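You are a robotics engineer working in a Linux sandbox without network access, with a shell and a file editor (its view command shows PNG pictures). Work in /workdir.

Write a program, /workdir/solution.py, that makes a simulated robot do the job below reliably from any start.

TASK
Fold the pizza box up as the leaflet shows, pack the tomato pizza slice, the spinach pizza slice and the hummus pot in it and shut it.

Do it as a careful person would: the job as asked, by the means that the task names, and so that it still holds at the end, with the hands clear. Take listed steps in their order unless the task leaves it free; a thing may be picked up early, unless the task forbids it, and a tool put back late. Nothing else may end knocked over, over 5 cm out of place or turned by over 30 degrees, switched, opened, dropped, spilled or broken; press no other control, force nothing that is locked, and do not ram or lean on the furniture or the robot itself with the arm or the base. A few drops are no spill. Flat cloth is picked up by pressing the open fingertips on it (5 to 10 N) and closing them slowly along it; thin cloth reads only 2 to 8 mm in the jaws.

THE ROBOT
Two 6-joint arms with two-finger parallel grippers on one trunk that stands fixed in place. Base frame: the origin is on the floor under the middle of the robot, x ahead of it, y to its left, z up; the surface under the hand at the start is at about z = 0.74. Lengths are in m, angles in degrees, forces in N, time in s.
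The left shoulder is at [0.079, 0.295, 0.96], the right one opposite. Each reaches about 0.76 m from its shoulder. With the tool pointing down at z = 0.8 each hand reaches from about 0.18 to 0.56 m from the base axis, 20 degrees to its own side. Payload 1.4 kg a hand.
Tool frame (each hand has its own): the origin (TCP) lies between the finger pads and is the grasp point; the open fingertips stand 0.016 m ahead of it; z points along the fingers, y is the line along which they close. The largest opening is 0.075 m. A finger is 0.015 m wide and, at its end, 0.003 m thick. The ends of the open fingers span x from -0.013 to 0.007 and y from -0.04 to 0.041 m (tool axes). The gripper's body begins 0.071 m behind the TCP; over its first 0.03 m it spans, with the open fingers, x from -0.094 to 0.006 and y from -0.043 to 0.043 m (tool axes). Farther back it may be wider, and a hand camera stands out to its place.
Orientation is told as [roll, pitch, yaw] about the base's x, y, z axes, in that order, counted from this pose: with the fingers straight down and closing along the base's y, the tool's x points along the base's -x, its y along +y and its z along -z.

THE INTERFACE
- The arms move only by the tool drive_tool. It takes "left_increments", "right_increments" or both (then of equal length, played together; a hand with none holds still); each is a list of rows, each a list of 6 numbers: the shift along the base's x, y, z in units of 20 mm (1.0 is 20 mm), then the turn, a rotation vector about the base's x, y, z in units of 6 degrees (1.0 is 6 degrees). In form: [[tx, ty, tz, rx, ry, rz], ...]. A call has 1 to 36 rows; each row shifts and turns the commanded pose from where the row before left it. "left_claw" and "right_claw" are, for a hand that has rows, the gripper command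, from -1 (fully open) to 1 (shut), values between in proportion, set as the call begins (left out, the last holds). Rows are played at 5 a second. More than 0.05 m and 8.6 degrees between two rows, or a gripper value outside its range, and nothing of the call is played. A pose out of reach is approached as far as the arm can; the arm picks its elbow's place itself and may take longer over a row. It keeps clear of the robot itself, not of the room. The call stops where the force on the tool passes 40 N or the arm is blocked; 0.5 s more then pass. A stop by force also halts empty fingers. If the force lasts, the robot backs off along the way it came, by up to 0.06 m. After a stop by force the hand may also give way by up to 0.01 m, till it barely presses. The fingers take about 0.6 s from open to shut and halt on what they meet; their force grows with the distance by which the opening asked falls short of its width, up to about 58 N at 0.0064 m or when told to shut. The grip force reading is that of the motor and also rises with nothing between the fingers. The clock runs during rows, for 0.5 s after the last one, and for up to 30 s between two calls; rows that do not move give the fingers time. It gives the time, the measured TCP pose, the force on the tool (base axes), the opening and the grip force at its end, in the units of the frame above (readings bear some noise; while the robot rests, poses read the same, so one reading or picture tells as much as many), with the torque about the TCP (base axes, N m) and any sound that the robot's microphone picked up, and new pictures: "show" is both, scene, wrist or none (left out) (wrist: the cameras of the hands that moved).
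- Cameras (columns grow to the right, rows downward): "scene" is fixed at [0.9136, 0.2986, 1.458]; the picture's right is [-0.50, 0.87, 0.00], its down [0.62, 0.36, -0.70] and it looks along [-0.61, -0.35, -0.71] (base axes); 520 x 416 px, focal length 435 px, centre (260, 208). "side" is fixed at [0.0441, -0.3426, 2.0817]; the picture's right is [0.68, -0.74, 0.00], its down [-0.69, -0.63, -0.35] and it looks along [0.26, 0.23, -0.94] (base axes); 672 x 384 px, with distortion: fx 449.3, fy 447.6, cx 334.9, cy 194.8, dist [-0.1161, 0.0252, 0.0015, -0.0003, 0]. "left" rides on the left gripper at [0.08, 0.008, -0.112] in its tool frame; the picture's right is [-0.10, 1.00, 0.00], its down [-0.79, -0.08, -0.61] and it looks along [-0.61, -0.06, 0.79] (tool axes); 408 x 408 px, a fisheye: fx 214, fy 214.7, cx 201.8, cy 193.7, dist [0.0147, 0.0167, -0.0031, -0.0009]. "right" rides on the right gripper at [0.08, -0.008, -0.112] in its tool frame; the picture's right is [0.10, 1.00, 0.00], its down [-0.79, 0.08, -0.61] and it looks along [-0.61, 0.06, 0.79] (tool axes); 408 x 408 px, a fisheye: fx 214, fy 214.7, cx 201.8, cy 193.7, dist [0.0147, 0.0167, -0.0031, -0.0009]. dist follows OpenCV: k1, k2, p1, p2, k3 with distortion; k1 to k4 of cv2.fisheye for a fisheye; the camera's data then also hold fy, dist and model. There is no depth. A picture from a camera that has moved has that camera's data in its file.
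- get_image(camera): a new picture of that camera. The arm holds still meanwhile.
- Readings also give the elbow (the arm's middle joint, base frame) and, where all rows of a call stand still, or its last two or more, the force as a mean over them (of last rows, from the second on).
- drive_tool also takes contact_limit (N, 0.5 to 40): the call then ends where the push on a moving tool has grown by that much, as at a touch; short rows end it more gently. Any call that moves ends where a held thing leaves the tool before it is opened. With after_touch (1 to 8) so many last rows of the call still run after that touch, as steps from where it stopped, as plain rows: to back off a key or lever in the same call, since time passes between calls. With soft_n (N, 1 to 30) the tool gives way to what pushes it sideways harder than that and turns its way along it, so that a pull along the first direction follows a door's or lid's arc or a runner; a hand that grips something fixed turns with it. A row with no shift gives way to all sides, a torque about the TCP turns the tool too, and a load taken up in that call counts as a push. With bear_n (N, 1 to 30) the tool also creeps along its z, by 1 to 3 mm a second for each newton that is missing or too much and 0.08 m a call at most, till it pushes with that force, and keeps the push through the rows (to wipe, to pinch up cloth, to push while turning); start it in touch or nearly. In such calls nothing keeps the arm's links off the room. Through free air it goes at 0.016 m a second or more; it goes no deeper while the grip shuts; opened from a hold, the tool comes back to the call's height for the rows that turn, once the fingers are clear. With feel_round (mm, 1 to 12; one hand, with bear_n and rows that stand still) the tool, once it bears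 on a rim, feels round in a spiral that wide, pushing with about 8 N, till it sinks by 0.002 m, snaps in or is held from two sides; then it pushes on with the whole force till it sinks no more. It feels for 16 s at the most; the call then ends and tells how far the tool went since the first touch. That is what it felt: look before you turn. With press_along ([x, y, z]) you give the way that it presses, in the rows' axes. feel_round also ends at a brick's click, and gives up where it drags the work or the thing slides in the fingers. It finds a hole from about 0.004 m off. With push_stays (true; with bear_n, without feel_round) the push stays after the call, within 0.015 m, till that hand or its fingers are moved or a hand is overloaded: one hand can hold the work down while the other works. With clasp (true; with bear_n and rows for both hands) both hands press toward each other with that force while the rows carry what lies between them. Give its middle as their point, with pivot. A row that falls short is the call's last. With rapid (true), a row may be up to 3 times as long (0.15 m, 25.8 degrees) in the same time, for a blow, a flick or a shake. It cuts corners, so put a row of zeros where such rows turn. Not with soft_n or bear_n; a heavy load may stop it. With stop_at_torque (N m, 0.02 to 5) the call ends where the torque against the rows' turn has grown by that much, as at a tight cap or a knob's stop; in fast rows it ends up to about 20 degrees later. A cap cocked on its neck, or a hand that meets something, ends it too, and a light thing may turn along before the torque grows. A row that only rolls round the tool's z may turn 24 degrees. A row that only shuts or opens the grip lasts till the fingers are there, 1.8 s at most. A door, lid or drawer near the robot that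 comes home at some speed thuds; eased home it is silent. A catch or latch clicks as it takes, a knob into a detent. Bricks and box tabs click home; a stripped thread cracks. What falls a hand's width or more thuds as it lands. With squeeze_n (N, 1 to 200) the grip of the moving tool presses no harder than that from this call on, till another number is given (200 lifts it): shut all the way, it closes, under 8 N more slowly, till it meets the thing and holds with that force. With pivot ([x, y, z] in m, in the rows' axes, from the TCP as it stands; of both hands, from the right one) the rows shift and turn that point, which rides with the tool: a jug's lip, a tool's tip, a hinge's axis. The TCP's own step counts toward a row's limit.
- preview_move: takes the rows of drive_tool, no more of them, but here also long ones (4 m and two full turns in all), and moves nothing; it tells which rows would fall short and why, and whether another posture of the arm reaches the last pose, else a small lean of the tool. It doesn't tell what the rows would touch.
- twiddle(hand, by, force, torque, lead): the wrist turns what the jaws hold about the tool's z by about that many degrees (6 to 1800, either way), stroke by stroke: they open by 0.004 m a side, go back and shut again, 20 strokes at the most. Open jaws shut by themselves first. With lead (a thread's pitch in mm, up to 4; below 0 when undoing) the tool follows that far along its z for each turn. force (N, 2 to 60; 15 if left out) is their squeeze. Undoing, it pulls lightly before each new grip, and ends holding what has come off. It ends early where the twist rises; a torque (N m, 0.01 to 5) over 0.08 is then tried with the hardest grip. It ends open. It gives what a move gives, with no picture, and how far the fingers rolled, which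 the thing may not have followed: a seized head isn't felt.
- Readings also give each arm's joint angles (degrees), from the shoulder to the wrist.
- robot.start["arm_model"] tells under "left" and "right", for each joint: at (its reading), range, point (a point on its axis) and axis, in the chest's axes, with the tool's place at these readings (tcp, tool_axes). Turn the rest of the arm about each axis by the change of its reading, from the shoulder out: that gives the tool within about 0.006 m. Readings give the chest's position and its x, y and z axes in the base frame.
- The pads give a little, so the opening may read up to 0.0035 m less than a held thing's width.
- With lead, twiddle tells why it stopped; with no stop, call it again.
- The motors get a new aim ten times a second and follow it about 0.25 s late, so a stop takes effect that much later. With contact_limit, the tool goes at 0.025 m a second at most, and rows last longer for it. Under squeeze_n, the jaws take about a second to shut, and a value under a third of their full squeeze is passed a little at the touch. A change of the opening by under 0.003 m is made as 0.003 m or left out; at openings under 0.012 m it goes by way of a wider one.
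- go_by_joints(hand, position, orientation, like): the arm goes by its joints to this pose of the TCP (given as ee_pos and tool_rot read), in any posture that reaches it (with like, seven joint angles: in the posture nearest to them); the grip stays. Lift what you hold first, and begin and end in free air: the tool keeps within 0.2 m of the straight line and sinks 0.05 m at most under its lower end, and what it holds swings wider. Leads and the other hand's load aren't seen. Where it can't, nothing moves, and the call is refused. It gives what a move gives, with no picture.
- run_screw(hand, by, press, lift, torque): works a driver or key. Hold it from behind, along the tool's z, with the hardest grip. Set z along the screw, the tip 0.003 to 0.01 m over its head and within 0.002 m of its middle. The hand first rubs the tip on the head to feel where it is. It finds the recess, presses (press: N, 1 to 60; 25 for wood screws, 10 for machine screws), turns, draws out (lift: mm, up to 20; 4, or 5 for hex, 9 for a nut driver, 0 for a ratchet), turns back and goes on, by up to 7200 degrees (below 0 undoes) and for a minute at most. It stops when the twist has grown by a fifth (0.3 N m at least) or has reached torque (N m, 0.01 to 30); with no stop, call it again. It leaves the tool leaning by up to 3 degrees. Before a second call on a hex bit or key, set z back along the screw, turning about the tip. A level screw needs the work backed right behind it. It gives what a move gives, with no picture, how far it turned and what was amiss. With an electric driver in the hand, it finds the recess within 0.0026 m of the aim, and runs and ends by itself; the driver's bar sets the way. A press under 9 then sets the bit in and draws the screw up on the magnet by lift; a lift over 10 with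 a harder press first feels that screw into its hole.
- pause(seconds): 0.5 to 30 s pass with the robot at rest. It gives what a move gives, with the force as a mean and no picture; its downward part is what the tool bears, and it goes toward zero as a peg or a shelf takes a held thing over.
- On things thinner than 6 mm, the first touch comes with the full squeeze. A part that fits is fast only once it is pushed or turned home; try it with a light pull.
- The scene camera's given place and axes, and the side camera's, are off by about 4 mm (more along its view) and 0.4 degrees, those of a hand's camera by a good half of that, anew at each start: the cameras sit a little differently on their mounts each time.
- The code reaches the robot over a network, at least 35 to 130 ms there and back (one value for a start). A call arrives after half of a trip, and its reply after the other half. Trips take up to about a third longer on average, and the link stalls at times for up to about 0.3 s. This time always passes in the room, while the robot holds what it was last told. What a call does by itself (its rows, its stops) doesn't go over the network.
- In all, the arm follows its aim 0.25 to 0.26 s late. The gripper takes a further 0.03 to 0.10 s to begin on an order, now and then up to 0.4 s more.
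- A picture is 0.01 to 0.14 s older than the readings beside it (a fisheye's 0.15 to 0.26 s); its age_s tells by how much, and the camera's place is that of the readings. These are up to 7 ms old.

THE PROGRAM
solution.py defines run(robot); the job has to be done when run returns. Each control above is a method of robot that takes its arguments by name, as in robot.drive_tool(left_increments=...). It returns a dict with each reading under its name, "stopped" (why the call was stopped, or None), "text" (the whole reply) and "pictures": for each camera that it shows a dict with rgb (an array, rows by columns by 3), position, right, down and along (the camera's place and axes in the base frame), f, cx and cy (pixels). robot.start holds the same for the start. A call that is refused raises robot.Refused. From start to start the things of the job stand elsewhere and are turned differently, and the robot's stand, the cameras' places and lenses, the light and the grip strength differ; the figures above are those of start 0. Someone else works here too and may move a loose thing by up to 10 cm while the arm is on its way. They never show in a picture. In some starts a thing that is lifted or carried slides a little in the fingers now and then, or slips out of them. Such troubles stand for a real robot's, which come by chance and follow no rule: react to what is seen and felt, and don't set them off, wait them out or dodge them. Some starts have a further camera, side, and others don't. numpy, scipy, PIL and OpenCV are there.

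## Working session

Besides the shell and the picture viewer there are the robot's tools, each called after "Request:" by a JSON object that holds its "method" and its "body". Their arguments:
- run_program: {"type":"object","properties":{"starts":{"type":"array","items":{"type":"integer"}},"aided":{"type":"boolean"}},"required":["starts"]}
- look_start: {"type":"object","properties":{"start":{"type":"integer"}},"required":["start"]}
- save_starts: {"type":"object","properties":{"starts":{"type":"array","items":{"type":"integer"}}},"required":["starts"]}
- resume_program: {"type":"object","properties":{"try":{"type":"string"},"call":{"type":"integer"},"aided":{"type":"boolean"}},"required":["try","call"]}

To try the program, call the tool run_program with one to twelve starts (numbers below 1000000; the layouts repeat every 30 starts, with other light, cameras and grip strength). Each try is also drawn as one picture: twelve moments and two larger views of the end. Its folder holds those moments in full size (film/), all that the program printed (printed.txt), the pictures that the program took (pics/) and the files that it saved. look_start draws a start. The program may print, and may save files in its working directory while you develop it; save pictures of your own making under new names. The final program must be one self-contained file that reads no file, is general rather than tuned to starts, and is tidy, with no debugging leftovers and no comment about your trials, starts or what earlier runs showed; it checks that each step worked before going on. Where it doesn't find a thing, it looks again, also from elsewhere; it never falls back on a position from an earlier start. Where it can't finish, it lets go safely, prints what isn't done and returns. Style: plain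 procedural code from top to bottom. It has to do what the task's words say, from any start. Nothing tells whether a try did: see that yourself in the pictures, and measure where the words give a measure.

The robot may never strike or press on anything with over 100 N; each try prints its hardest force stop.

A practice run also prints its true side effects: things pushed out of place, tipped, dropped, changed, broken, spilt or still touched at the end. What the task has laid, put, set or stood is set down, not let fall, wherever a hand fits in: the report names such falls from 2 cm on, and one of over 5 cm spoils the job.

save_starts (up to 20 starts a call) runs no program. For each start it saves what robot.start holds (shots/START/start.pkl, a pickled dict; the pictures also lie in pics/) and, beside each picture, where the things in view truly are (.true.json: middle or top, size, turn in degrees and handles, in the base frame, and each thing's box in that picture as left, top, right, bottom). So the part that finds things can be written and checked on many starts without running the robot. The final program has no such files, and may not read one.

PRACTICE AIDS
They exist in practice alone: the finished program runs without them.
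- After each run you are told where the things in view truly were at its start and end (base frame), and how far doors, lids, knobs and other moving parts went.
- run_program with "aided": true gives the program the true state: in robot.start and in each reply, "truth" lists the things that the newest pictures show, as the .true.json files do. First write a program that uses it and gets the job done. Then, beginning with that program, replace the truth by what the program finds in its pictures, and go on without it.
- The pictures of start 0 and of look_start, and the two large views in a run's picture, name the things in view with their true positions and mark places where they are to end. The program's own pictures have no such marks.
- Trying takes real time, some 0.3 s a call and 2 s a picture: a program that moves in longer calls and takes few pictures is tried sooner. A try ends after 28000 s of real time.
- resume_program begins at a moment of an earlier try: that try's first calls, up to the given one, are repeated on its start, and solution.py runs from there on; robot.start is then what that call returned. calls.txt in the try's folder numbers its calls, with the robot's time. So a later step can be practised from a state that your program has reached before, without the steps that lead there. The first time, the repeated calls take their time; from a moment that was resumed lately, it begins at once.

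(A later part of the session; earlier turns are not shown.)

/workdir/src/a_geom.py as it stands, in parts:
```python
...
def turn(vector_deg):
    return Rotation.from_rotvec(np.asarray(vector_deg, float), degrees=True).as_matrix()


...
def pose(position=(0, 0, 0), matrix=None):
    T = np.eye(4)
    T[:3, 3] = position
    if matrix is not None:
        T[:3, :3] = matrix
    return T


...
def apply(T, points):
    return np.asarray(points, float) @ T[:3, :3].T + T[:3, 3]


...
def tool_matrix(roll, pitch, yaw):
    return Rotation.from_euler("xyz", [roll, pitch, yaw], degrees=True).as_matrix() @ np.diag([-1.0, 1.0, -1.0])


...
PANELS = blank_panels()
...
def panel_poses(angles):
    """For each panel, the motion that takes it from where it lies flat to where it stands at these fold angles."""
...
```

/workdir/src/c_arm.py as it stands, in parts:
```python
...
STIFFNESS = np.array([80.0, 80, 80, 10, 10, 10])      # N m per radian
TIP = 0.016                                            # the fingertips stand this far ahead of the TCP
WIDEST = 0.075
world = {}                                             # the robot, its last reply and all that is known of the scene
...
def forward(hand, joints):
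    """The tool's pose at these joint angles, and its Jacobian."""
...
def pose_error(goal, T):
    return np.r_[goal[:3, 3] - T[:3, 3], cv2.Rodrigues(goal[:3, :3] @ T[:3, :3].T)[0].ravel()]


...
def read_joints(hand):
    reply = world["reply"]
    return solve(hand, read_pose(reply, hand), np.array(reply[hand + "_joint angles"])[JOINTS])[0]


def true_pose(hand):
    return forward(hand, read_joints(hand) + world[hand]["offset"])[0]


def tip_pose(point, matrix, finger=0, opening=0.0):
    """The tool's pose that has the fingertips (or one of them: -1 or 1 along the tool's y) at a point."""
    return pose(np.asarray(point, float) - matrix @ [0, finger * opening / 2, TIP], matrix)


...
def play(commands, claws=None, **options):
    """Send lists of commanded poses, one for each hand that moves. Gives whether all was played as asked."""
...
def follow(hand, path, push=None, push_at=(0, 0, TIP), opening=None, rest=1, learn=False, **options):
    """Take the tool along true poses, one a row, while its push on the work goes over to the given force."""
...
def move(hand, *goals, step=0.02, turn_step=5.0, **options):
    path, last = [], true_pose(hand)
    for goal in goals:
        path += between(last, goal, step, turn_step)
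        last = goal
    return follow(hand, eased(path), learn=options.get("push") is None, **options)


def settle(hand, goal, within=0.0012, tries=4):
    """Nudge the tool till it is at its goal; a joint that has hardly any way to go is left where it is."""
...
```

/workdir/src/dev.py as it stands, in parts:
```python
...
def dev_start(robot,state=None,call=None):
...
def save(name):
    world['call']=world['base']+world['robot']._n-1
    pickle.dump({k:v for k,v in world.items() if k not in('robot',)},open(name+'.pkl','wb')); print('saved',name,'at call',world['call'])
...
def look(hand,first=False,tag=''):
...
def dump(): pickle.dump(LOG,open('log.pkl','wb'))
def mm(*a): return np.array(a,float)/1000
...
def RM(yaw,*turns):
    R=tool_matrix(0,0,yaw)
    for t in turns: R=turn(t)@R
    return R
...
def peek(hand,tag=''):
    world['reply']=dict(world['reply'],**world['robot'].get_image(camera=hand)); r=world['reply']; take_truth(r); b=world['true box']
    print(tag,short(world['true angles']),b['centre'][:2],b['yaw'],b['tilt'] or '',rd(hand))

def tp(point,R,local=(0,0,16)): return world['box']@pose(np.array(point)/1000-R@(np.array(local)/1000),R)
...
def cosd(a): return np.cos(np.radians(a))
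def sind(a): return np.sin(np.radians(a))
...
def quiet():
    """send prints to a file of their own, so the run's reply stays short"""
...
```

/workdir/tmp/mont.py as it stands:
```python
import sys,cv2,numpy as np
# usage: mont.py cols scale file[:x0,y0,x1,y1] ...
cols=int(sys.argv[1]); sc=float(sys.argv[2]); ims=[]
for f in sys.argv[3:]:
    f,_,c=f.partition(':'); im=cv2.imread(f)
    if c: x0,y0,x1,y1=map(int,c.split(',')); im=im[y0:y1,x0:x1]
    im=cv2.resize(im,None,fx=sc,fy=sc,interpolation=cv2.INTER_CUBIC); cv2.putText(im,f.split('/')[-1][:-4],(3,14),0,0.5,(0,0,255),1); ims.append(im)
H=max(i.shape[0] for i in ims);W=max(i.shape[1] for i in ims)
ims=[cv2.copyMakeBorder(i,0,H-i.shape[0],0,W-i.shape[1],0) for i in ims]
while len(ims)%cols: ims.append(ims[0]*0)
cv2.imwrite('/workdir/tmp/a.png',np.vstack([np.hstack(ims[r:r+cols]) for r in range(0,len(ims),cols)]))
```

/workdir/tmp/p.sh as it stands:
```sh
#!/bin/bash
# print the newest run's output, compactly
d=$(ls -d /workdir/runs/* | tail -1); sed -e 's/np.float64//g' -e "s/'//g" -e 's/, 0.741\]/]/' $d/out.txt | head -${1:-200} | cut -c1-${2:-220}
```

```bash
cd /workdir; cat > src/d_fold.py <<'EOF'
from dev import *

CREASE = 0.0035 / 0.157        # N m for each degree of spring and metre of crease
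LENGTH = {"far side": 157, "near side": 157, "far wing": 140, "near wing": 140, "flap": 164}

def crease_frame(name, along):
    parent, point, axis, _ = PANELS[name]
    out = np.cross([0, 0, 1.0], axis)
    T = pose(point + np.abs(axis) * along / 1000, np.stack([out, -axis, [0, 0, 1]], 1))
    return world["box"] @ panel_poses(world["angles"])[parent] @ T

def wrench(T, at_, force):
    return np.r_[force, np.cross(T[:3, :3] @ at_, force)]

def stiffness(hand, at_):
    T, J = forward(hand, read_joints(hand))
    Jp = J[:3] + np.cross(J[3:].T, T[:3, :3] @ at_).T
    return np.linalg.inv(Jp @ (Jp / STIFFNESS).T)

def first_lift(hand, name, along, yaw, top, inset=2, squeeze=17, press=25, step=6):
    R0 = tool_matrix(0, 0, yaw)
    def frame():
        C = crease_frame(name, along)
        R = world["box"][:3, :3] @ R0
        return C, R, -np.sign(R[:, 1] @ C[:3, 0])
    def G(z):
        C, R, inner = frame()
        return tip_pose(apply(C, mm(-inset, 0, z + 1.3)), turn(2 * C[:3, 1]) @ R, inner, WIDEST)
    move(hand, G(70), G(25), opening=WIDEST, squeeze_n=200); look(hand)
    move(hand, G(8), step=0.01); settle(hand, G(8)); move(hand, G(0), step=0.003, push=[0, 0, 0])
    follow(hand, [G(0)] * 4, push=[0, 0, -press], rest=2)
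    play({hand: [world[hand]["command"]] * 8}, {hand: 0.0}, squeeze_n=squeeze); peek(hand, "closed")
    C, R, inner = frame(); T0 = true_pose(hand)
    pivot = apply(T0, [0, inner * world["reply"][hand + "_opening"] / 2, TIP])
    for a in range(step, top + 1, step):
        w = world["reply"][hand + "_opening"]
        ok = follow(hand, [tip_pose(pivot, turn(-C[:3, 1] * (a - f * step)) @ T0[:3, :3], inner, w) for f in (.67, .33, 0)],
                    push=[0, 0, -press], push_at=(0, inner * w / 2, TIP))
        if not ok or world["reply"][hand + "_opening"] < 0.02: break
    peek(hand, f"rolled {a}")
    T = true_pose(hand); w = world["reply"][hand + "_opening"]
    follow(hand, [T] * 3 + [pose([0, 0, z]) @ T for z in (.002, .004, .006)], push=[0, 0, 0], opening=min(w + 0.008, WIDEST), squeeze_n=200)
    play({hand: [world[hand]["command"]] * 2}, {hand: WIDEST})
    move(hand, T @ pose([0, 0, -0.045]), G(70)); look(hand)

def hold(hand, u, v, lean=35, press=25, opening=75, yaw=None):
    s = 1 if hand == "right" else -1
    R = RM(90 * s if yaw is None else yaw, [lean * s, 0, 0])
    G = lambda z: tp((u, v, z + 2.6), R, (7, 0, 16))
    move(hand, G(90), opening=opening / 1000, squeeze_n=200); look(hand)
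    move(hand, G(10)); settle(hand, G(10), within=0.002); move(hand, G(0), step=0.004, push=[0, 0, 0])
    follow(hand, [G(0)] * 6, push=[0, 0, -press], push_at=mm(7, 0, 16), rest=2); look(hand, tag="held")

def unhold(hand, up=90):
    T = true_pose(hand)
    follow(hand, [T] * 4 + [pose([0, 0, z]) @ T for z in (.003, .008)], push=[0, 0, 0])
    move(hand, pose([0, 0, up / 1000]) @ T)

def sweep(hand, name, along, R0, L, top, rho, step=15, hold_s=0):
    def frame():
        C = crease_frame(name, along); R = world["box"][:3, :3] @ R0
        return C, R, np.sign(R[:, 1] @ C[:3, 0])
    C, R, outer = frame()
    at_ = mm(7 if abs(R0[2, 0]) > 0.1 else 0, outer * 37.5, 16)
    def G(r, z): return pose(apply(C, mm(r, 0, z)) - R @ at_, R)
    s = world["angles"][name]
    def spot(a):
        if a < 90: return L * cosd(a) + 1.3 * sind(a), max(3, min(rho, L * sind(a) - (L - rho)))
        return rho * cosd(a) + 1.3 * sind(a), rho * sind(a) - 1.3 * cosd(a)
    def force(a):
        M = CREASE * LENGTH[name] / 1000 * max(0, min(a - s, a - 0.66 * (a - 20)))
        if a < 90: return C[:3, :3] @ [-M / (L * sind(max(a, 20))) * 1000, 0, 0]
        return C[:3, :3] @ np.array([-sind(a), 0, cosd(a)]) * M / rho * 1000
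    r0, z0 = spot(s); r0 += 9
    move(hand, G(r0, 70), opening=WIDEST, squeeze_n=200); move(hand, G(r0, L * sind(s) + 15)); look(hand); C, R, outer = frame()
    move(hand, G(r0, z0 + 1), step=0.008); settle(hand, G(r0, z0), within=0.002)
    move(hand, G(*spot(s)), step=0.004)
    extra = np.zeros(3); a = s
    goals = list(np.linspace(s, top, int(np.ceil((top - s) / step)) + 1)[1:]) + [top]
    for b in goals:
        angles = np.linspace(a, b, 5)[1:]; a = b
        follow(hand, [G(*spot(x)) for x in angles], push=[force(x) + extra for x in angles], push_at=at_)
        T = true_pose(hand); e = apply(G(*spot(b)), at_) - apply(T, at_)
        d = stiffness(hand, at_) @ e * 0.6; extra += d; world[hand]["push"] += wrench(T, at_, d)
        peek(hand, f"sweep {b:.0f} err {(C[:3,:3].T @ e * 1000).round(1)} F {(C[:3,:3].T @ (force(b) + extra)).round(1)}")
    if hold_s: world["robot"].pause(seconds=hold_s)
    back = np.linspace(top, 100, 6)
    follow(hand, [G(*spot(x)) for x in back] + [G(12, rho + 5), G(15, rho + 20)], push=[0, 0, 0], push_at=at_)
    move(hand, G(15, 90)); look(hand, tag="swept")
EOF
sed -i 's/^def short(a): .*/def short(a): return {"".join(w[0] for w in k.split()) if " " in k else k:round(float(v)) for k,v in a.items() if abs(v)>0.9}/' src/dev.py
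cat > solution.py <<'EOF'
import sys; sys.path.insert(0,'/workdir/src')
from d_fold import *
print=quiet()
def run(robot):
    dev_start(robot)
    first_lift('right','far side',0,90,42); save('a')
    first_lift('right','near side',0,90,42); save('b')
    move('right',tp((0,-100,120),RM(90,[15,0,0])))
    hold('left',0,45); save('c')
    sweep('right','far side',-25,RM(90,[15,0,0]),49,156,33); save('d')
    dump()
EOF
```

```text
(no output)
```

Request:
{"method": "run_program", "body": {"starts": [28], "aided": true}}

```text
start 28: the program ran to its end; ended at 130 s after 87 calls; force stops 1, the hardest at 40 N; side effects: pz box is still touched; picture: runs/022_start28/film.png
truly, at the start (base frame, m): pizza box middle [0.387, -0.124, 0.741], turned -176.0 degrees; tomato pizza slice middle [0.326, 0.181, 0.748], turned -153.0 degrees; pizza box inside top [0.387, -0.126, 0.743], turned -176.0 degrees; spinach pizza slice middle [0.573, 0.091, 0.748], turned 11.0 degrees; hummus pot middle [0.711, 0.115, 0.75], turned -168.0 degrees; pizza box right side middle [0.271, -0.133, 0.741], turned to 0.0 degrees (shut 90.0, open 0.0); burner body middle [0.463, 0.58, 0.788], turned -90.0 degrees; pizza box right front ear middle [0.263, -0.026, 0.741], turned to -0.0 degrees (shut 90.0, open 0.0); small flame crown middle [0.298, 0.412, 0.75], turned -90.0 degrees; pizza box front wall middle [0.379, -0.018, 0.741], turned to -0.0 degrees (shut 90.0, open 0.0); pizza box wall top middle [0.377, 0.01, 0.741], turned to -0.0 degrees (shut 90.0, open 0.0); pizza box right back ear middle [0.28, -0.238, 0.741], turned to 0.0 degrees (shut 90.0, open 0.0); pizza box back wall middle [0.395, -0.23, 0.741], turned to -0.0 degrees (shut 90.0,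 open 0.0); pizza box inner wall middle [0.375, 0.037, 0.741], turned to 0.0 degrees (shut 90.0, open 0.0); enamel ring middle [0.408, 0.377, 0.747], turned -90.0 degrees; small enamel disc middle [0.298, 0.34, 0.747], turned -90.0 degrees
truly, at the end (base frame, m): pizza box middle [0.39, -0.124, 0.741], turned -175.0 degrees; tomato pizza slice middle [0.326, 0.181, 0.748], turned -153.0 degrees; pizza box inside top [0.39, -0.126, 0.743], turned -175.0 degrees; spinach pizza slice middle [0.573, 0.091, 0.748], turned 11.0 degrees; hummus pot middle [0.711, 0.115, 0.75], turned -168.0 degrees; pizza box left side middle [0.505, -0.114, 0.748], turned to 15.0 degrees (shut 90.0, open 0.0); pizza box front wall middle [0.381, -0.018, 0.741], turned to 0.0 degrees (shut 90.0, open 0.0); pizza box wall top middle [0.379, 0.01, 0.742], turned to -0.0 degrees (shut 90.0, open 0.0); pizza box left back ear middle [0.514, -0.219, 0.748], turned to 0.1 degrees (shut 90.0, open 0.0); pizza box inner wall middle [0.376, 0.037, 0.742], turned to -0.0 degrees (shut 90.0, open 0.0); pizza box right side middle [0.274, -0.134, 0.742], turned to 0.2 degrees (shut 90.0, open 0.0); pizza box right front ear middle [0.265, -0.027, 0.742], turned to 0.0 degrees (shut 90.0, open 0.0); pizza box left front ear middle [0.496, -0.007, 0.748], turned to 0.0 degrees (shut 90.0, open 0.0); pizza box back wall middle [0.399, -0.23, 0.741], turned to 0.1 degrees (shut 90.0, open 0.0); pizza box right back ear middle [0.284, -0.239, 0.742], turned to 0.1 degrees (shut 90.0, open 0.0); pizza box left lid wing middle [0.513, -0.325, 0.742], turned to 0.1 degrees (shut 90.0, open 0.0)
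truly, parts that move: pizza box right side turns from 90 (shut) to 0 (open) degrees: 0 at the start, 0 to 0.2 on the way, 0.2 at the end; pizza box right front ear turns from 90 (shut) to 0 (open) degrees: -0 at the start, -0 to -0 on the way, 0 at the end; pizza box front wall turns from 90 (shut) to 0 (open) degrees: -0 at the start, -0 to -0 on the way, 0 at the end; pizza box wall top turns from 90 (shut) to 0 (open) degrees: -0 at the start, -0 to -0 on the way, -0 at the end; pizza box right back ear turns from 90 (shut) to 0 (open) degrees: 0 at the start, 0 to 0.1 on the way, 0.1 at the end; pizza box back wall turns from 90 (shut) to 0 (open) degrees: -0 at the start, -0 to 0.1 on the way, 0.1 at the end; pizza box inner wall turns from 90 (shut) to 0 (open) degrees: 0 at the start, 0 to 0 on the way, -0 at the end; pizza box left side turns from 90 (shut) to 0 (open) degrees: 0 at the start, 0 to 34.9 on the way, 15 at the end
```

```bash
cd /workdir; tmp/p.sh
```

```text
look  left 79 / 79 corr [ 1.1 -3.1  1.7] tips [[-19.1, 609.4, 199.1], [-12.8, 684.3, 199.1]] {} [0.387, -0.124] -176.0 0 F [-0.5, 0.7, -0.2] g 0.0
look  right 327 / 341 corr [0.8 5.5 0.4] tips [[-71.5, -8.1, 194.0], [-64.6, 66.7, 195.3]] {} [0.387, -0.124] -176.0 0 F [-0.3, 1.0, -0.3] g 0.1
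look  right 114 / 156 corr [-3.7 -3.  -1.7] tips [[160.5, -2.6, 24.9], [85.5, -2.2, 28.3]] {} [0.387, -0.124] -176.0 0 F [0.7, 0.4, 2.8] g 0.0
closed {} [0.394, -0.123] -175.0  w 48.4 g 15.6 F [0.2, 1.0, 25.4]
stopped: stopped in row 5 (right hand): the arm was blocked (hand on something outside); the commanded pose is now the measured one []
rolled 42 {fs: 15} [0.393, -0.123] -175.0  w 39.7 g 0.0 F [1.2, 0.1, 0.3]
look  right 135 / 160 corr [ 0.7  3.6 -4.5] tips [[155.6, 3.2, 61.1], [80.9, 2.6, 65.1]] {fs: 15} [0.391, -0.124] -175.0 0 F [-13.4, -5.8, 0.1] g 0.1
saved a at call 23
look  right 82 / 96 corr [5.5 2.8 1.3] tips [[-90.2, 2.1, 21.3], [-164.9, 1.4, 20.0]] {fs: 15} [0.391, -0.124] -175.0 0 F [1.5, -1.1, 3.5] g 0.0
stopped: stopped in row 1 (right hand): the force on the tool passed its limit at 40 N (the readings are from after the stop); the commanded pose is now the measured one []
closed {fs: 15} [0.39, -0.124] -175.0  w 55.4 g 0.1 F [-0.1, 0.0, 2.6]
rolled 42 {fs: 15} [0.39, -0.124] -175.0  w 56.5 g 0.1 F [-4.3, -1.6, 24.5]
look  right 132 / 145 corr [-1.6  0.5  2.4] tips [[-90.2, -0.0, 75.3], [-165.3, -0.1, 73.6]] {fs: 15} [0.39, -0.124, 0.742] -175.0 0 F [4.1, 3.1, -2.2] g 0.0
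saved b at call 46
look  left 230 / 238 corr [ 6.6  9.7 -3.6] tips [[-30.8, 49.0, 93.3], [44.3, 50.5, 94.1]] {fs: 15} [0.39, -0.124, 0.742] -175.0 0 F [-5.6, 7.0, 0.9] g 0.1
look held left 106 / 156 corr [-1.5 -7.2 -2. ] tips [[-45.2, 36.7, 0.7], [29.8, 37.9, -2.3]] {fs: 15} [0.39, -0.124] -175.0 0 F [-2.1, 1.4, 23.9] g 0.0
saved c at call 53
look  right 105 / 131 corr [-1.2 -3.3 -1.1] tips [[159.3, -22.1, 48.3], [84.5, -21.1, 45.4]] {fs: 15} [0.39, -0.124] -175.0 0 F [3.7, -0.4, 8.0] g 0.0
sweep 29 err [-25.1   2.  -39.9] F [-1.1  0.8 -6.2] {fs: 15} [0.39, -0.124] -175.0  w 74.2 g 0.1 F [12.1, -3.1, 11.2]
stopped: None [right hand out of reach, approached as far as the arm can: row 3 (row 3: the arm would meet the other arm; short by 0.018 m and 2.0 degrees)]
sweep 43 err [-29.    2.1 -27.4] F [-2.5  1.4 -9.5] {fs: 15} [0.39, -0.124] -175.0  w 74.2 g 0.1 F [9.5, -4.1, 19.6]
stopped: None [right hand out of reach, approached as far as the arm can: row 1 (row 1: the arm would meet the other arm; short by 0.031 m and 6.0 degrees)]
sweep 57 err [-38.1   2.  -19.6] F [ -4.7   1.9 -10.2] {fs: 15} [0.39, -0.124] -175.0  w 74.2 g 0.1 F [9.2, -3.8, 20.0]
stopped: None [right hand out of reach, approached as far as the arm can: row 1 (row 1: the arm would meet the other arm; short by 0.027 m and 6.0 degrees)]
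sweep 71 err [-48.7   2.  -14.4] F [-8.7  2.2 -8.8] {fs: 15} [0.39, -0.124] -175.0  w 74.2 g 0.0 F [8.9, -3.7, 18.9]
stopped: None [right hand out of reach, approached as far as the arm can: row 1 (row 1: the arm would meet the other arm; short by 0.033 m and 8.0 degrees)]
sweep 86 err [-60.4   2.  -11.9] F [-14.3   2.5  -5.8] {fs: 15} [0.39, -0.124] -175.0  w 74.2 g 0.0 F [9.1, -4.8, 18.8]
stopped: None [right hand out of reach, approached as far as the arm can: row 1 (row 1: the arm would meet the other arm; short by 0.035 m and 8.0 degrees)]
sweep 100 err [-69.7   2.  -12. ] F [-22.7   2.8  -2.8] {fs: 15} [0.39, -0.124] -175.0  w 74.2 g 0.1 F [9.2, -4.6, 19.1]
stopped: None [right hand out of reach, approached as far as the arm can: row 1 (row 1: the arm would meet the other arm; short by 0.032 m and 7.0 degrees)]
sweep 114 err [-77.5   1.9 -14. ] F [-29.9   3.    0. ] {fs: 15} [0.39, -0.124] -175.0  w 74.2 g 0.0 F [8.5, -2.9, 19.0]
stopped: None [right hand out of reach, approached as far as the arm can: row 1 (row 1: the arm would meet the other arm; short by 0.031 m and 8.0 degrees)]
sweep 128 err [-84.6   1.9 -17.8] F [-37.1   3.3   2.6] {fs: 15} [0.39, -0.124] -175.0  w 74.2 g 0.1 F [9.5, -3.9, 18.9]
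stopped: None [right hand out of reach, approached as far as the arm can: row 1 (row 1: the arm would meet the other arm; short by 0.03 m and 7.0 degrees)]
sweep 142 err [-90.6   1.8 -23.2] F [-44.1   3.7   4.5] {fs: 15} [0.39, -0.124] -175.0  w 74.2 g 0.1 F [8.9, -4.1, 19.2]
stopped: None [right hand out of reach, approached as far as the arm can: row 1 (row 1: the arm would meet the other arm; short by 0.03 m and 8.0 degrees)]
sweep 156 err [-94.9   1.8 -29.9] F [-50.4   4.3   5.5] {fs: 15} [0.39, -0.124] -175.0  w 74.2 g 0.0 F [9.4, -4.1, 18.2]
stopped: None [right hand out of reach, approached as far as the arm can: row 1 (row 1: the arm would meet the other arm; short by 0.026 m and 8.0 degrees)]
sweep 156 err [-94.9   1.8 -29.9] F [-57.9   4.8   7.8] {fs: 15} [0.39, -0.124] -175.0  w 74.2 g 0.0 F [9.9, -4.1, 18.6]
stopped: None [right hand out of reach, approached as far as the arm can: row 1 (row 1: the arm would meet the other arm; short by 0.027 m and 8.0 degrees)]
stopped: None [right hand out of reach, approached as far as the arm can: row 1 (row 1: the arm would meet the other arm; short by 0.005 m and 1.0 degrees)]
look swept right 107 / 124 corr [ 5.4 -1.3  4.8] tips [[162.0, -22.4, 53.4], [88.1, -19.7, 46.5]] {fs: 15} [0.39, -0.124] -175.0 0 F [9.1, -4.2, 19.6] g 0.1
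saved d at call 87
```

```bash
cd /workdir; ls runs/022_start28/film; sed -n 50,66p runs/022_start28/calls.txt | cut -c1-200
```

```text
00_0s.png
01_12s.png
02_24s.png
03_31s.png
04_45s.png
05_59s.png
06_70s.png
07_82s.png
08_100s.png
09_108s.png
10_123s.png
11_130s.png
50 95.6 s drive_tool
51 97.6 s drive_tool
52 100.0 s drive_tool
53 100.1 s get_image
54 103.1 s drive_tool
55 105.1 s drive_tool
56 105.2 s get_image
57 107.9 s drive_tool
58 109.1 s drive_tool
59 110.5 s drive_tool
60 111.9 s drive_tool
61 113.3 s drive_tool
62 117.1 s drive_tool
63 119.3 s drive_tool
64 119.4 s get_image
65 120.6 s drive_tool
66 120.7 s get_image
```

View /workdir/runs/022_start28/film.png

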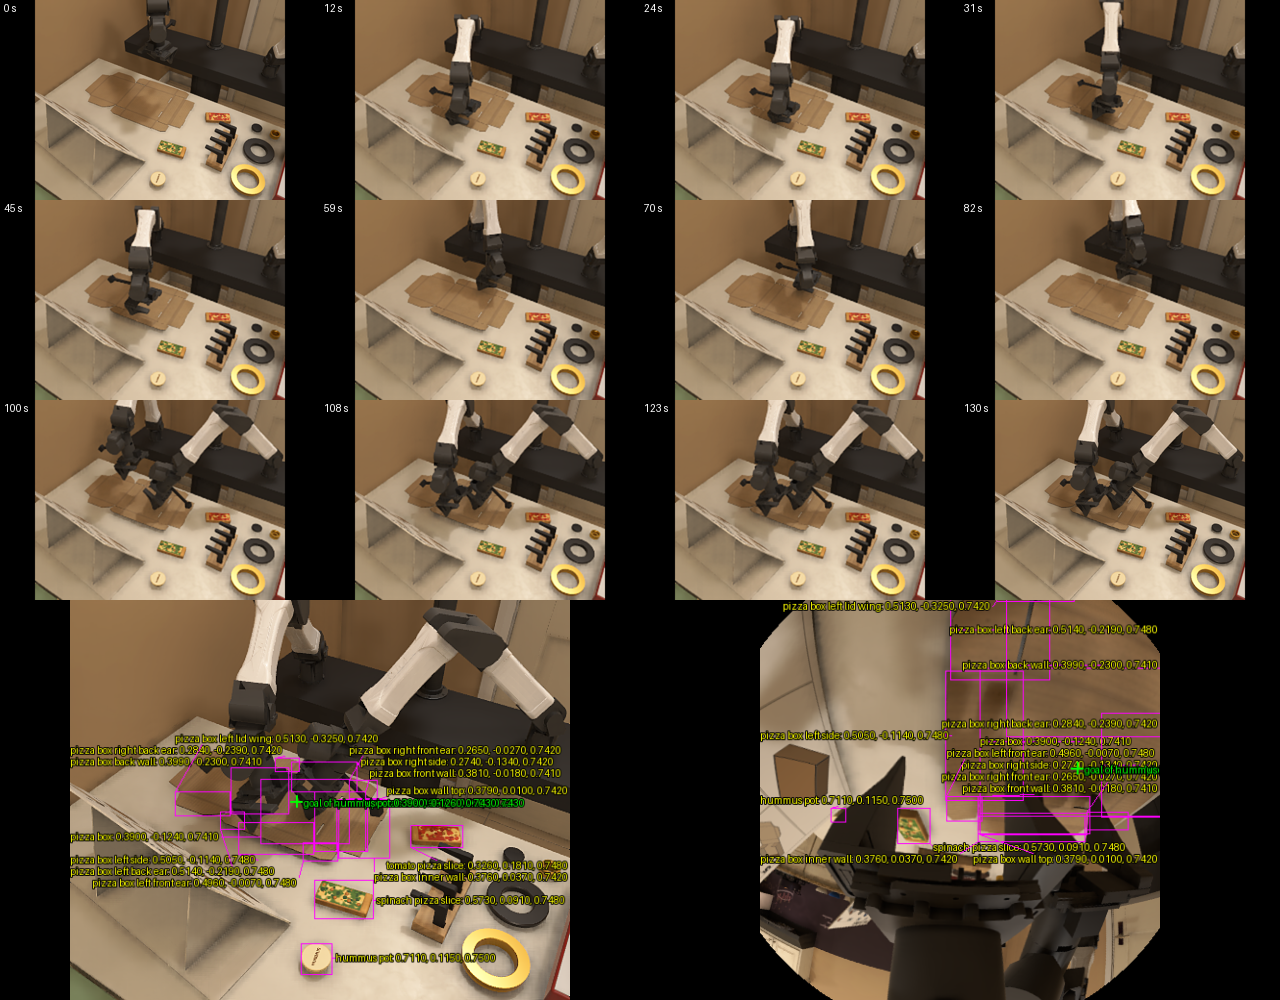

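```bash
cd /workdir; python3 -c "
import cv2;print(cv2.imread('runs/022_start28/film/08_100s.png').shape)"; python3 tmp/mont.py 2 2.4 runs/022_start28/film/08_100s.png:120,20,400,280 runs/022_start28/film/04_45s.png:100,20,380,280
```

```text
(400, 640, 3)
```

View /workdir/tmp/a.png

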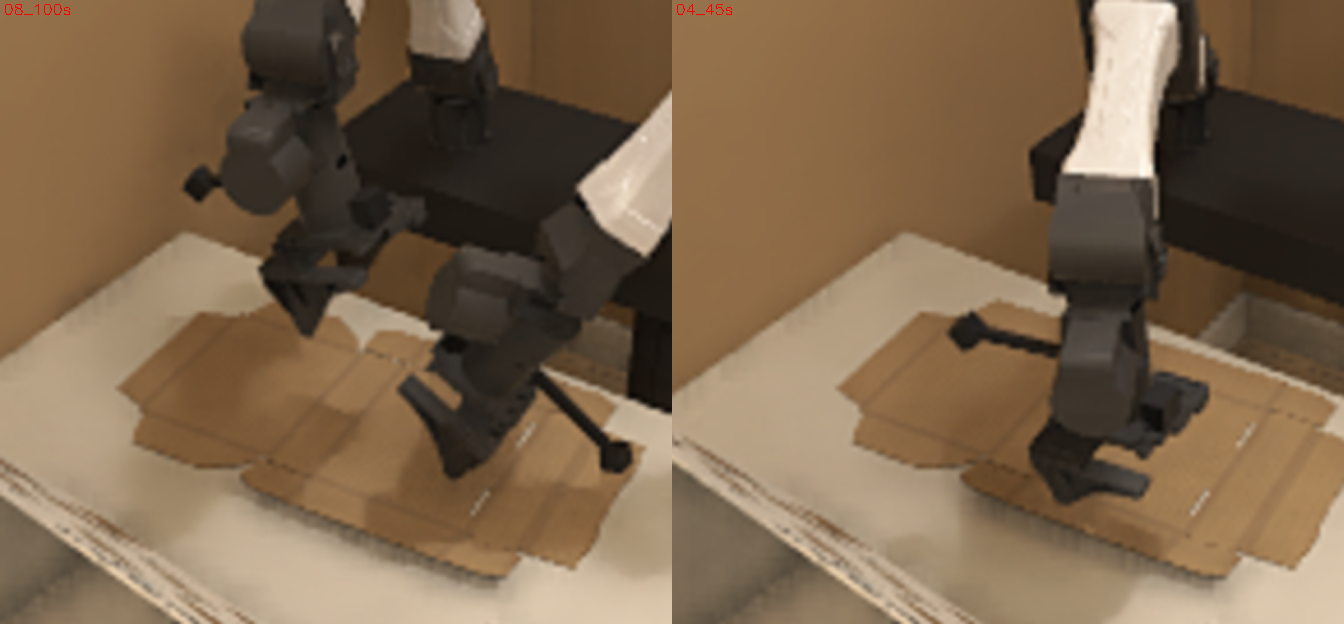

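```bash
cd /workdir; cat >> src/dev.py <<'EOF'

def preview(paths):
    call={}; n=max(len(p) for p in paths.values())
    for h,p in paths.items():
        last=world[h]['command']; rows=[]
        for T in p+p[-1:]*(n-len(p)):
            e=pose_error(T,last); rows.append(np.r_[e[:3]/0.02,np.degrees(e[3:])/6].round(5).tolist()); last=T
        call[h+'_increments']=rows
    return world['robot'].preview_move(**call)
EOF
cat > solution.py <<'EOF'
import sys; sys.path.insert(0,'/workdir/src')
from d_fold import *
import re
print=quiet()
def run(robot):
    dev_start(robot)
    world['box']=pose([0.40,-0.15,0.74])
    first=True
    for wl in (0,):
      play({'left':[world['left']['command']]*4},{'left':wl/1000})
      for ln,L in dict(y0l30=RM(0,[-30,0,0]),y0l45=RM(0,[-45,0,0]),y45r40=RM(-45,[-28,-28,0]),y90l35=RM(-90,[-35,0,0]),y90l45=RM(-90,[-45,0,0]),y20=RM(-20,[-40,-15,0])).items():
        out=[]
        for lean in (0,15,30):
          for du in (55,-55):
            Rr=RM(90,[lean,0,0]); s=np.sign(du)
            vs=np.arange(-150,20,6)
            P=[tp((du-s*37,v,15),Rr) for v in vs]
            r=preview({'left':[tp((0,200,150),L),tp((0,45,3),L)],'right':[tp((0,-200,150),Rr),P[0]]+P})
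            t=r['text']
            if first: print(t,r.keys()); first=False
            m=re.search(r'row (\d+): ([a-z \']*)',t)
            out.append((lean,du,int(vs[max(0,int(m[1])-3)]) if m else None,m[2][-12:] if m else ''))
        print(ln,out)
EOF
```

```text
(no output)
```

Request:
{"method": "run_program", "body": {"starts": [28], "aided": true}}

```text
start 28: the program ran to its end; ended at 5 s after 37 calls; force stops 0; side effects: none; picture: runs/023_start28/film.png
truly, at the start (base frame, m): pizza box middle [0.387, -0.124, 0.741], turned -176.0 degrees; tomato pizza slice middle [0.326, 0.181, 0.748], turned -153.0 degrees; pizza box inside top [0.387, -0.126, 0.743], turned -176.0 degrees; spinach pizza slice middle [0.573, 0.091, 0.748], turned 11.0 degrees; hummus pot middle [0.711, 0.115, 0.75], turned -168.0 degrees; pizza box right side middle [0.271, -0.133, 0.741], turned to 0.0 degrees (shut 90.0, open 0.0); burner body middle [0.463, 0.58, 0.788], turned -90.0 degrees; pizza box right front ear middle [0.263, -0.026, 0.741], turned to -0.0 degrees (shut 90.0, open 0.0); small flame crown middle [0.298, 0.412, 0.75], turned -90.0 degrees; pizza box front wall middle [0.379, -0.018, 0.741], turned to -0.0 degrees (shut 90.0, open 0.0); pizza box wall top middle [0.377, 0.01, 0.741], turned to -0.0 degrees (shut 90.0, open 0.0); pizza box right back ear middle [0.28, -0.238, 0.741], turned to 0.0 degrees (shut 90.0, open 0.0); pizza box back wall middle [0.395, -0.23, 0.741], turned to -0.0 degrees (shut 90.0, open 0.0); pizza box inner wall middle [0.375, 0.037, 0.741], turned to 0.0 degrees (shut 90.0, open 0.0); enamel ring middle [0.408, 0.377, 0.747], turned -90.0 degrees; small enamel disc middle [0.298, 0.34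, 0.747], turned -90.0 degrees
truly, at the end (base frame, m): pizza box middle [0.387, -0.124, 0.741], turned -176.0 degrees; tomato pizza slice middle [0.326, 0.181, 0.748], turned -153.0 degrees; pizza box inside top [0.387, -0.126, 0.743], turned -176.0 degrees; spinach pizza slice middle [0.573, 0.091, 0.748], turned 11.0 degrees; hummus pot middle [0.711, 0.115, 0.75], turned -168.0 degrees; pizza box right side middle [0.271, -0.133, 0.741], turned to 0.0 degrees (shut 90.0, open 0.0); burner body middle [0.463, 0.58, 0.788], turned -90.0 degrees; pizza box right front ear middle [0.263, -0.026, 0.741], turned to -0.0 degrees (shut 90.0, open 0.0); small flame crown middle [0.298, 0.412, 0.75], turned -90.0 degrees; pizza box front wall middle [0.379, -0.018, 0.741], turned to -0.0 degrees (shut 90.0, open 0.0); pizza box wall top middle [0.377, 0.01, 0.741], turned to -0.0 degrees (shut 90.0, open 0.0); pizza box right back ear middle [0.28, -0.238, 0.741], turned to 0.0 degrees (shut 90.0, open 0.0); pizza box back wall middle [0.395, -0.23, 0.741], turned to -0.0 degrees (shut 90.0, open 0.0); pizza box inner wall middle [0.375, 0.037, 0.741], turned to 0.0 degrees (shut 90.0, open 0.0); enamel ring middle [0.408, 0.377, 0.747], turned -90.0 degrees; small enamel disc middle [0.298, 0.34, 0.747], turned -90.0 degrees
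truly, parts that move: pizza box right side turns from 90 (shut) to 0 (open) degrees: 0 at the start, 0 to 0 on the way, 0 at the end; pizza box right front ear turns from 90 (shut) to 0 (open) degrees: -0 at the start, -0 to -0 on the way, -0 at the end; pizza box front wall turns from 90 (shut) to 0 (open) degrees: -0 at the start, -0 to -0 on the way, -0 at the end; pizza box wall top turns from 90 (shut) to 0 (open) degrees: -0 at the start, -0 to -0 on the way, -0 at the end; pizza box right back ear turns from 90 (shut) to 0 (open) degrees: 0 at the start, 0 to 0 on the way, 0 at the end; pizza box back wall turns from 90 (shut) to 0 (open) degrees: -0 at the start, -0 to -0 on the way, -0 at the end; pizza box inner wall turns from 90 (shut) to 0 (open) degrees: 0 at the start, 0 to 0 on the way, 0 at the end
```

```bash
cd /workdir; tmp/p.sh 40 700
```

```text
look  left 79 / 79 corr [ 1.1 -3.1  1.7] tips [[-19.1, 609.4, 199.1], [-12.8, 684.3, 199.1]] {} [0.387, -0.124] -176.0 0 F [-0.5, 0.7, -0.2] g 0.0
look  right 327 / 341 corr [0.8 5.5 0.4] tips [[-71.5, -8.1, 194.0], [-64.6, 66.7, 195.3]] {} [0.387, -0.124] -176.0 0 F [-0.3, 1.0, -0.3] g 0.1
right hand would fall short: row 21, 22, 23, 24, 25, 26, 27, 28, 29, 30, 31 (row 21: the arm would meet the other arm; short by 0.008 m and 0.0 degrees; another posture of the arm reaches the last pose) dict_keys([stopped, text, right hand would fall short, truth, pictures])
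y0l30 [(0, 55, -42, he other arm), (0, -55, -12, he other arm), (15, 55, 6, he other arm), (15, -55, None, ), (30, 55, None, ), (30, -55, None, )]
y0l45 [(0, 55, 0, he other arm), (0, -55, None, ), (15, 55, None, ), (15, -55, None, ), (30, 55, None, ), (30, -55, None, )]
y45r40 [(0, 55, -30, he other arm), (0, -55, -48, he other arm), (15, 55, 18, he other arm), (15, -55, 6, he other arm), (30, 55, None, ), (30, -55, None, )]
y90l35 [(0, 55, -54, he other arm), (0, -55, -66, he other arm), (15, 55, -6, he other arm), (15, -55, -18, he other arm), (30, 55, None, ), (30, -55, None, )]
y90l45 [(0, 55, -24, he other arm), (0, -55, -42, he other arm), (15, 55, None, ), (15, -55, 12, he other arm), (30, 55, None, ), (30, -55, None, )]
y20 [(0, 55, -6, he other arm), (0, -55, -24, he other arm), (15, 55, None, ), (15, -55, None, ), (30, 55, None, ), (30, -55, None, )]
```

```bash
cd /workdir; python3 - <<'EOF'
s=open('src/d_fold.py').read()
a=s.index('def first_lift'); b=s.index('def unhold')
s=s[:a]+'''def first_lift(hand, name, along, yaw, top, L=49, inset=2, squeeze=17, press=24, step=6, slack=11):
    R0 = tool_matrix(0, 0, yaw); wide = (L + inset + slack) / 1000
    def frame():
        C = crease_frame(name, along)
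        R = world["box"][:3, :3] @ R0
        return C, R, -np.sign(R[:, 1] @ C[:3, 0])
    def G(z, w=wide):
        C, R, inner = frame()
        return tip_pose(apply(C, mm(-inset, 0, z + 1.3)), turn(2.3 * C[:3, 1]) @ R, inner, w)
    move(hand, G(70), G(25), opening=wide, squeeze_n=200); look(hand)
    move(hand, G(8), step=0.01); settle(hand, G(8)); move(hand, G(0), step=0.003, push=[0, 0, 0])
    follow(hand, [G(0)] * 4, push=[0, 0, -press], rest=2); print('  pressed', rd(hand))
    follow(hand, [G(0, wide - slack / 1000 * f) for f in (0, .3, .6, 1, 1, 1, 1)], push=[0, 0, -press], opening=0, squeeze_n=squeeze); peek(hand, "closed")
    C, R, inner = frame(); T0 = true_pose(hand)
    pivot = apply(T0, [0, inner * world["reply"][hand + "_opening"] / 2, TIP])
    for a in range(step, top + 1, step):
        w = world["reply"][hand + "_opening"]
        ok = follow(hand, [tip_pose(pivot, turn(-C[:3, 1] * (a - f * step)) @ T0[:3, :3], inner, w) for f in (.67, .33, 0)],
                    push=[0, 0, -press + max(0, a - 18) * 0.25], push_at=(0, inner * w / 2, TIP))
        if not ok or world["reply"][hand + "_opening"] < 0.02: break
        if a % 12 == 0: peek(hand, f"  roll {a}")
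    peek(hand, f"rolled {a}")
    T = true_pose(hand); w = world["reply"][hand + "_opening"]
    follow(hand, [T] * 3 + [pose([0, 0, z]) @ T for z in (.002, .004, .006)], push=[0, 0, 0], opening=min(w + 0.008, WIDEST), squeeze_n=200)
    play({hand: [world[hand]["command"]] * 2}, {hand: WIDEST})
    move(hand, T @ pose([0, 0, -0.045]), G(70)); look(hand)

def hold(hand, u, v, R=None, press=25):
    s = 1 if hand == "right" else -1
    if R is None: R = RM(20 * s, [40 * s, -15, 0])
    G = lambda z: tp((u, v, z + 2.6 + 2), R)
    move(hand, G(90), opening=0, squeeze_n=200); look(hand)
    move(hand, G(10)); settle(hand, G(10), within=0.002); move(hand, G(0), step=0.004, push=[0, 0, 0])
    follow(hand, [G(0)] * 6, push=[0, 0, -press], rest=2); look(hand, tag="held")

'''+s[b:]
s=s.replace("    for b in goals:\n","    ok = True\n    for b in goals:\n        if not ok: break\n").replace("        follow(hand, [G(*spot(x)) for x in angles]","        ok = follow(hand, [G(*spot(x)) for x in angles]")
open('src/d_fold.py','w').write(s)
EOF
cat > solution.py <<'EOF'
import sys; sys.path.insert(0,'/workdir/src')
from d_fold import *
print=quiet()
def run(robot):
    dev_start(robot)
    first_lift('right','far side',0,90,42); save('a')
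    first_lift('right','near side',0,90,42); save('b')
    move('right',tp((0,-100,120),RM(90,[15,0,0])))
    hold('left',0,45); save('c')
    sweep('right','far side',-25,RM(90,[15,0,0]),49,156,33); save('d')
    dump()
EOF
```

```text
(no output)
```

Request:
{"method": "run_program", "body": {"starts": [28], "aided": true}}

```text
start 28: the program ran to its end; ended at 131 s after 91 calls; force stops 1, the hardest at 40 N; side effects: pz box is still touched; picture: runs/024_start28/film.png
truly, at the start (base frame, m): pizza box middle [0.387, -0.124, 0.741], turned -176.0 degrees; tomato pizza slice middle [0.326, 0.181, 0.748], turned -153.0 degrees; pizza box inside top [0.387, -0.126, 0.743], turned -176.0 degrees; spinach pizza slice middle [0.573, 0.091, 0.748], turned 11.0 degrees; hummus pot middle [0.711, 0.115, 0.75], turned -168.0 degrees; pizza box right side middle [0.271, -0.133, 0.741], turned to 0.0 degrees (shut 90.0, open 0.0); burner body middle [0.463, 0.58, 0.788], turned -90.0 degrees; pizza box right front ear middle [0.263, -0.026, 0.741], turned to -0.0 degrees (shut 90.0, open 0.0); small flame crown middle [0.298, 0.412, 0.75], turned -90.0 degrees; pizza box front wall middle [0.379, -0.018, 0.741], turned to -0.0 degrees (shut 90.0, open 0.0); pizza box wall top middle [0.377, 0.01, 0.741], turned to -0.0 degrees (shut 90.0, open 0.0); pizza box right back ear middle [0.28, -0.238, 0.741], turned to 0.0 degrees (shut 90.0, open 0.0); pizza box back wall middle [0.395, -0.23, 0.741], turned to -0.0 degrees (shut 90.0, open 0.0); pizza box inner wall middle [0.375, 0.037, 0.741], turned to 0.0 degrees (shut 90.0, open 0.0); enamel ring middle [0.408, 0.377, 0.747], turned -90.0 degrees; small enamel disc middle [0.298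, 0.34, 0.747], turned -90.0 degrees
truly, at the end (base frame, m): pizza box middle [0.368, -0.127, 0.741], turned -178.0 degrees; tomato pizza slice middle [0.326, 0.181, 0.748], turned -153.0 degrees; pizza box inside top [0.368, -0.129, 0.743], turned -178.0 degrees; spinach pizza slice middle [0.573, 0.091, 0.748], turned 11.0 degrees; hummus pot middle [0.711, 0.115, 0.75], turned -168.0 degrees; pizza box front wall middle [0.364, -0.021, 0.742], turned to 0.1 degrees (shut 90.0, open 0.0); pizza box wall top middle [0.363, 0.007, 0.742], turned to -0.0 degrees (shut 90.0, open 0.0); pizza box left side middle [0.483, -0.123, 0.749], turned to 17.3 degrees (shut 90.0, open 0.0); pizza box inner wall middle [0.362, 0.034, 0.742], turned to -0.0 degrees (shut 90.0, open 0.0); pizza box left front ear middle [0.479, -0.016, 0.749], turned to -0.0 degrees (shut 90.0, open 0.0); pizza box left back ear middle [0.487, -0.229, 0.749], turned to 0.1 degrees (shut 90.0, open 0.0); pizza box right side middle [0.252, -0.132, 0.742], turned to 0.2 degrees (shut 90.0, open 0.0); pizza box right front ear middle [0.248, -0.024, 0.742], turned to 0.0 degrees (shut 90.0, open 0.0); pizza box back wall middle [0.372, -0.233, 0.741], turned to 0.0 degrees (shut 90.0, open 0.0); pizza box right back ear middle [0.256, -0.237, 0.742], turned to 0.1 degrees (shut 90.0, open 0.0); pizza box left lid wing middle [0.482, -0.333, 0.742], turned to 0.0 degrees (shut 90.0, open 0.0)
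truly, parts that move: pizza box right side turns from 90 (shut) to 0 (open) degrees: 0 at the start, 0 to 11.5 on the way, 0.2 at the end; pizza box right front ear turns from 90 (shut) to 0 (open) degrees: -0 at the start, -0 to -0 on the way, 0 at the end; pizza box front wall turns from 90 (shut) to 0 (open) degrees: -0 at the start, -0 to 0.1 on the way, 0.1 at the end; pizza box wall top turns from 90 (shut) to 0 (open) degrees: -0 at the start, -0 to -0 on the way, -0 at the end; pizza box right back ear turns from 90 (shut) to 0 (open) degrees: 0 at the start, 0 to 0.1 on the way, 0.1 at the end; pizza box back wall turns from 90 (shut) to 0 (open) degrees: -0 at the start, -0 to 0.1 on the way, 0 at the end; pizza box inner wall turns from 90 (shut) to 0 (open) degrees: 0 at the start, 0 to 0 on the way, -0 at the end; pizza box left side turns from 90 (shut) to 0 (open) degrees: 0 at the start, 0 to 42.4 on the way, 17.3 at the end
```

```bash
cd /workdir; tmp/p.sh 80 200
```

```text
look  left 79 / 79 corr [ 1.1 -3.1  1.7] tips [[-19.1, 609.4, 199.1], [-12.8, 684.3, 199.1]] {} [0.387, -0.124] -176.0 0 F [-0.5, 0.7, -0.2] g 0.0
look  right 327 / 341 corr [0.8 5.5 0.4] tips [[-71.5, -8.1, 194.0], [-64.6, 66.7, 195.3]] {} [0.387, -0.124] -176.0 0 F [-0.3, 1.0, -0.3] g 0.1
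look  right 108 / 164 corr [-3.5 -3.1 -2. ] tips [[149.2, -2.1, 27.1], [87.1, -1.7, 29.7]] {} [0.387, -0.124] -176.0 0 F [0.2, 0.2, 3.1] g 0.0
  pressed w 61.8 g 0.0 F [3.0, 1.2, 24.7]
closed {fs: 1} [0.388, -0.124] -176.0  w 50.5 g 14.8 F [1.3, 0.1, 23.3]
  roll 12 {fs: 13} [0.388, -0.124] -176.0  w 49.9 g 15.3 F [3.9, 0.1, 21.5]
  roll 24 {fs: 25} [0.388, -0.124] -176.0  w 45.5 g 16.3 F [3.7, 0.4, 18.5]
  roll 36 {fs: 37} [0.388, -0.124] -176.0  w 44.4 g 16.3 F [4.1, -0.6, 15.8]
rolled 42 {fs: 42} [0.388, -0.124] -176.0  w 44.1 g 16.0 F [5.4, -0.4, 13.2]
look  right 124 / 142 corr [ 0.8  3.9 -4.1] tips [[160.5, 2.9, 66.3], [85.5, 3.0, 69.0]] {fs: 16} [0.385, -0.124] -175.0 0 F [-12.5, -5.9, -0.2] g 0.0
saved a at call 26
look  right 94 / 112 corr [3.6 2.6 2.4] tips [[-88.2, 0.7, 28.2], [-150.3, 0.3, 26.2]] {fs: 16} [0.385, -0.124] -175.0 0 F [0.5, 0.3, 2.2] g 0.0
  pressed w 61.8 g 0.0 F [-2.3, -2.8, 22.5]
stopped: stopped in row 5 (right hand): the force on the tool passed its limit at 40 N (the readings are from after the stop); the commanded pose is now the measured one []
closed {fs: 16} [0.384, -0.124] -175.0  w 49.6 g 5.7 F [-0.7, 0.6, 2.6]
  roll 12 {ns: 12, fs: 16} [0.384, -0.124] -175.0  w 49.0 g 2.1 F [-3.0, -0.5, 24.9]
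  roll 24 {fs: 16} [0.384, -0.124] -175.0  w 50.5 g 0.2 F [-2.8, -0.9, 25.0]
  roll 36 {fs: 16} [0.384, -0.124] -175.0  w 50.2 g 0.0 F [-4.5, -0.9, 22.9]
rolled 42 {fs: 16} [0.384, -0.124] -175.0  w 50.2 g 0.1 F [-4.3, -1.9, 20.5]
look  right 139 / 149 corr [-0.1 -0.4  1.4] tips [[-83.1, -0.1, 74.2], [-158.1, 0.1, 71.5]] {fs: 16} [0.385, -0.124] -175.0 0 F [4.5, 2.7, -0.4] g 0.0
saved b at call 50
look  left 272 / 277 corr [ 3.5  9.9 -5.5] tips [[3.5, 57.2, 88.3], [3.5, 57.2, 88.3]] {fs: 16} [0.385, -0.124] -175.0 0 F [-5.3, 5.1, 1.7] g 40.2
stopped: stopped in row 10 (left hand): the arm was blocked (hand on something outside); the commanded pose is now the measured one []
look held left 227 / 233 corr [ 0.3  0.3 -0.7] tips [[0.5, 44.8, 6.7], [0.5, 44.8, 6.7]] {fs: 16} [0.385, -0.125] -175.0 0 F [-1.1, 2.0, 2.8] g 39.6
saved c at call 57
look  right 120 / 129 corr [-1.8 -1.5 -1.6] tips [[145.2, -21.4, 32.8], [70.1, -21.1, 32.3]] {fs: 16} [0.385, -0.125] -175.0 0 F [-0.7, -0.3, 3.0] g 0.0
sweep 30 err [2.6 3.1 3.2] F [-2.   0.2  0.5] {fs: 18} [0.382, -0.126] -176.0  w 75.1 g 0.1 F [8.3, 0.6, -3.9]
sweep 44 err [7.7 5.9 5.1] F [-2.7  0.7  1.1] {fs: 27} [0.374, -0.127] -177.0  w 75.1 g 0.2 F [10.4, 0.2, -3.3]
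sweep 58 err [4.2 4.9 4.2] F [-2.5  1.   1.7] {fs: 31} [0.37, -0.127] -177.0  w 75.1 g 0.0 F [10.6, 1.1, -3.7]
sweep 72 err [14.6 -3.6  2.2] F [-1.4  0.6  1.2] {fs: 17} [0.367, -0.127] -178.0  w 75.1 g 0.0 F [8.0, 1.6, -1.9]
sweep 86 err [14.  -1.2  2.5] F [-0.6  0.3  0.8] {fs: 17} [0.367, -0.127] -178.0  w 75.1 g 0.0 F [7.7, 1.9, -2.4]
sweep 100 err [20.   3.3  8.4] F [-1.4  0.3  0.7] {fs: 17} [0.367, -0.127] -178.0  w 75.1 g 0.0 F [7.8, 1.8, -2.7]
sweep 114 err [18.3  1.7  7.1] F [-0.5  0.2 -0. ] {fs: 17} [0.367, -0.127] -178.0  w 75.1 g 0.2 F [5.1, 0.5, -2.5]
sweep 128 err [10.4  1.8  7.2] F [ 0.1  0.2 -0.2] {fs: 17} [0.367, -0.127] -178.0  w 75.1 g 0.1 F [5.4, 1.6, -2.3]
sweep 142 err [-0.2 -1.   1.2] F [ 0.6  0.1 -1.2] {fs: 17} [0.367, -0.127] -178.0  w 75.1 g 0.0 F [6.6, 1.1, -1.7]
sweep 156 err [-5.3 -2.   1.9] F [ 1.  -0.1 -1.2] {fs: 17} [0.367, -0.127] -178.0  w 75.1 g 0.2 F [0.6, -1.6, 2.9]
sweep 156 err [-4.3 -0.5  2. ] F [ 0.4 -0.2 -0.1] {fs: 17} [0.367, -0.127] -178.0  w 75.1 g 0.0 F [2.8, 1.2, -1.0]
look swept right 103 / 137 corr [ 0.6  0.6 -0.1] tips [[123.0, -10.3, 88.9], [48.0, -13.9, 89.2]] {fs: 17} [0.368, -0.127] -178.0 0 F [0.1, 1.5, -4.0] g 0.1
saved d at call 91
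```

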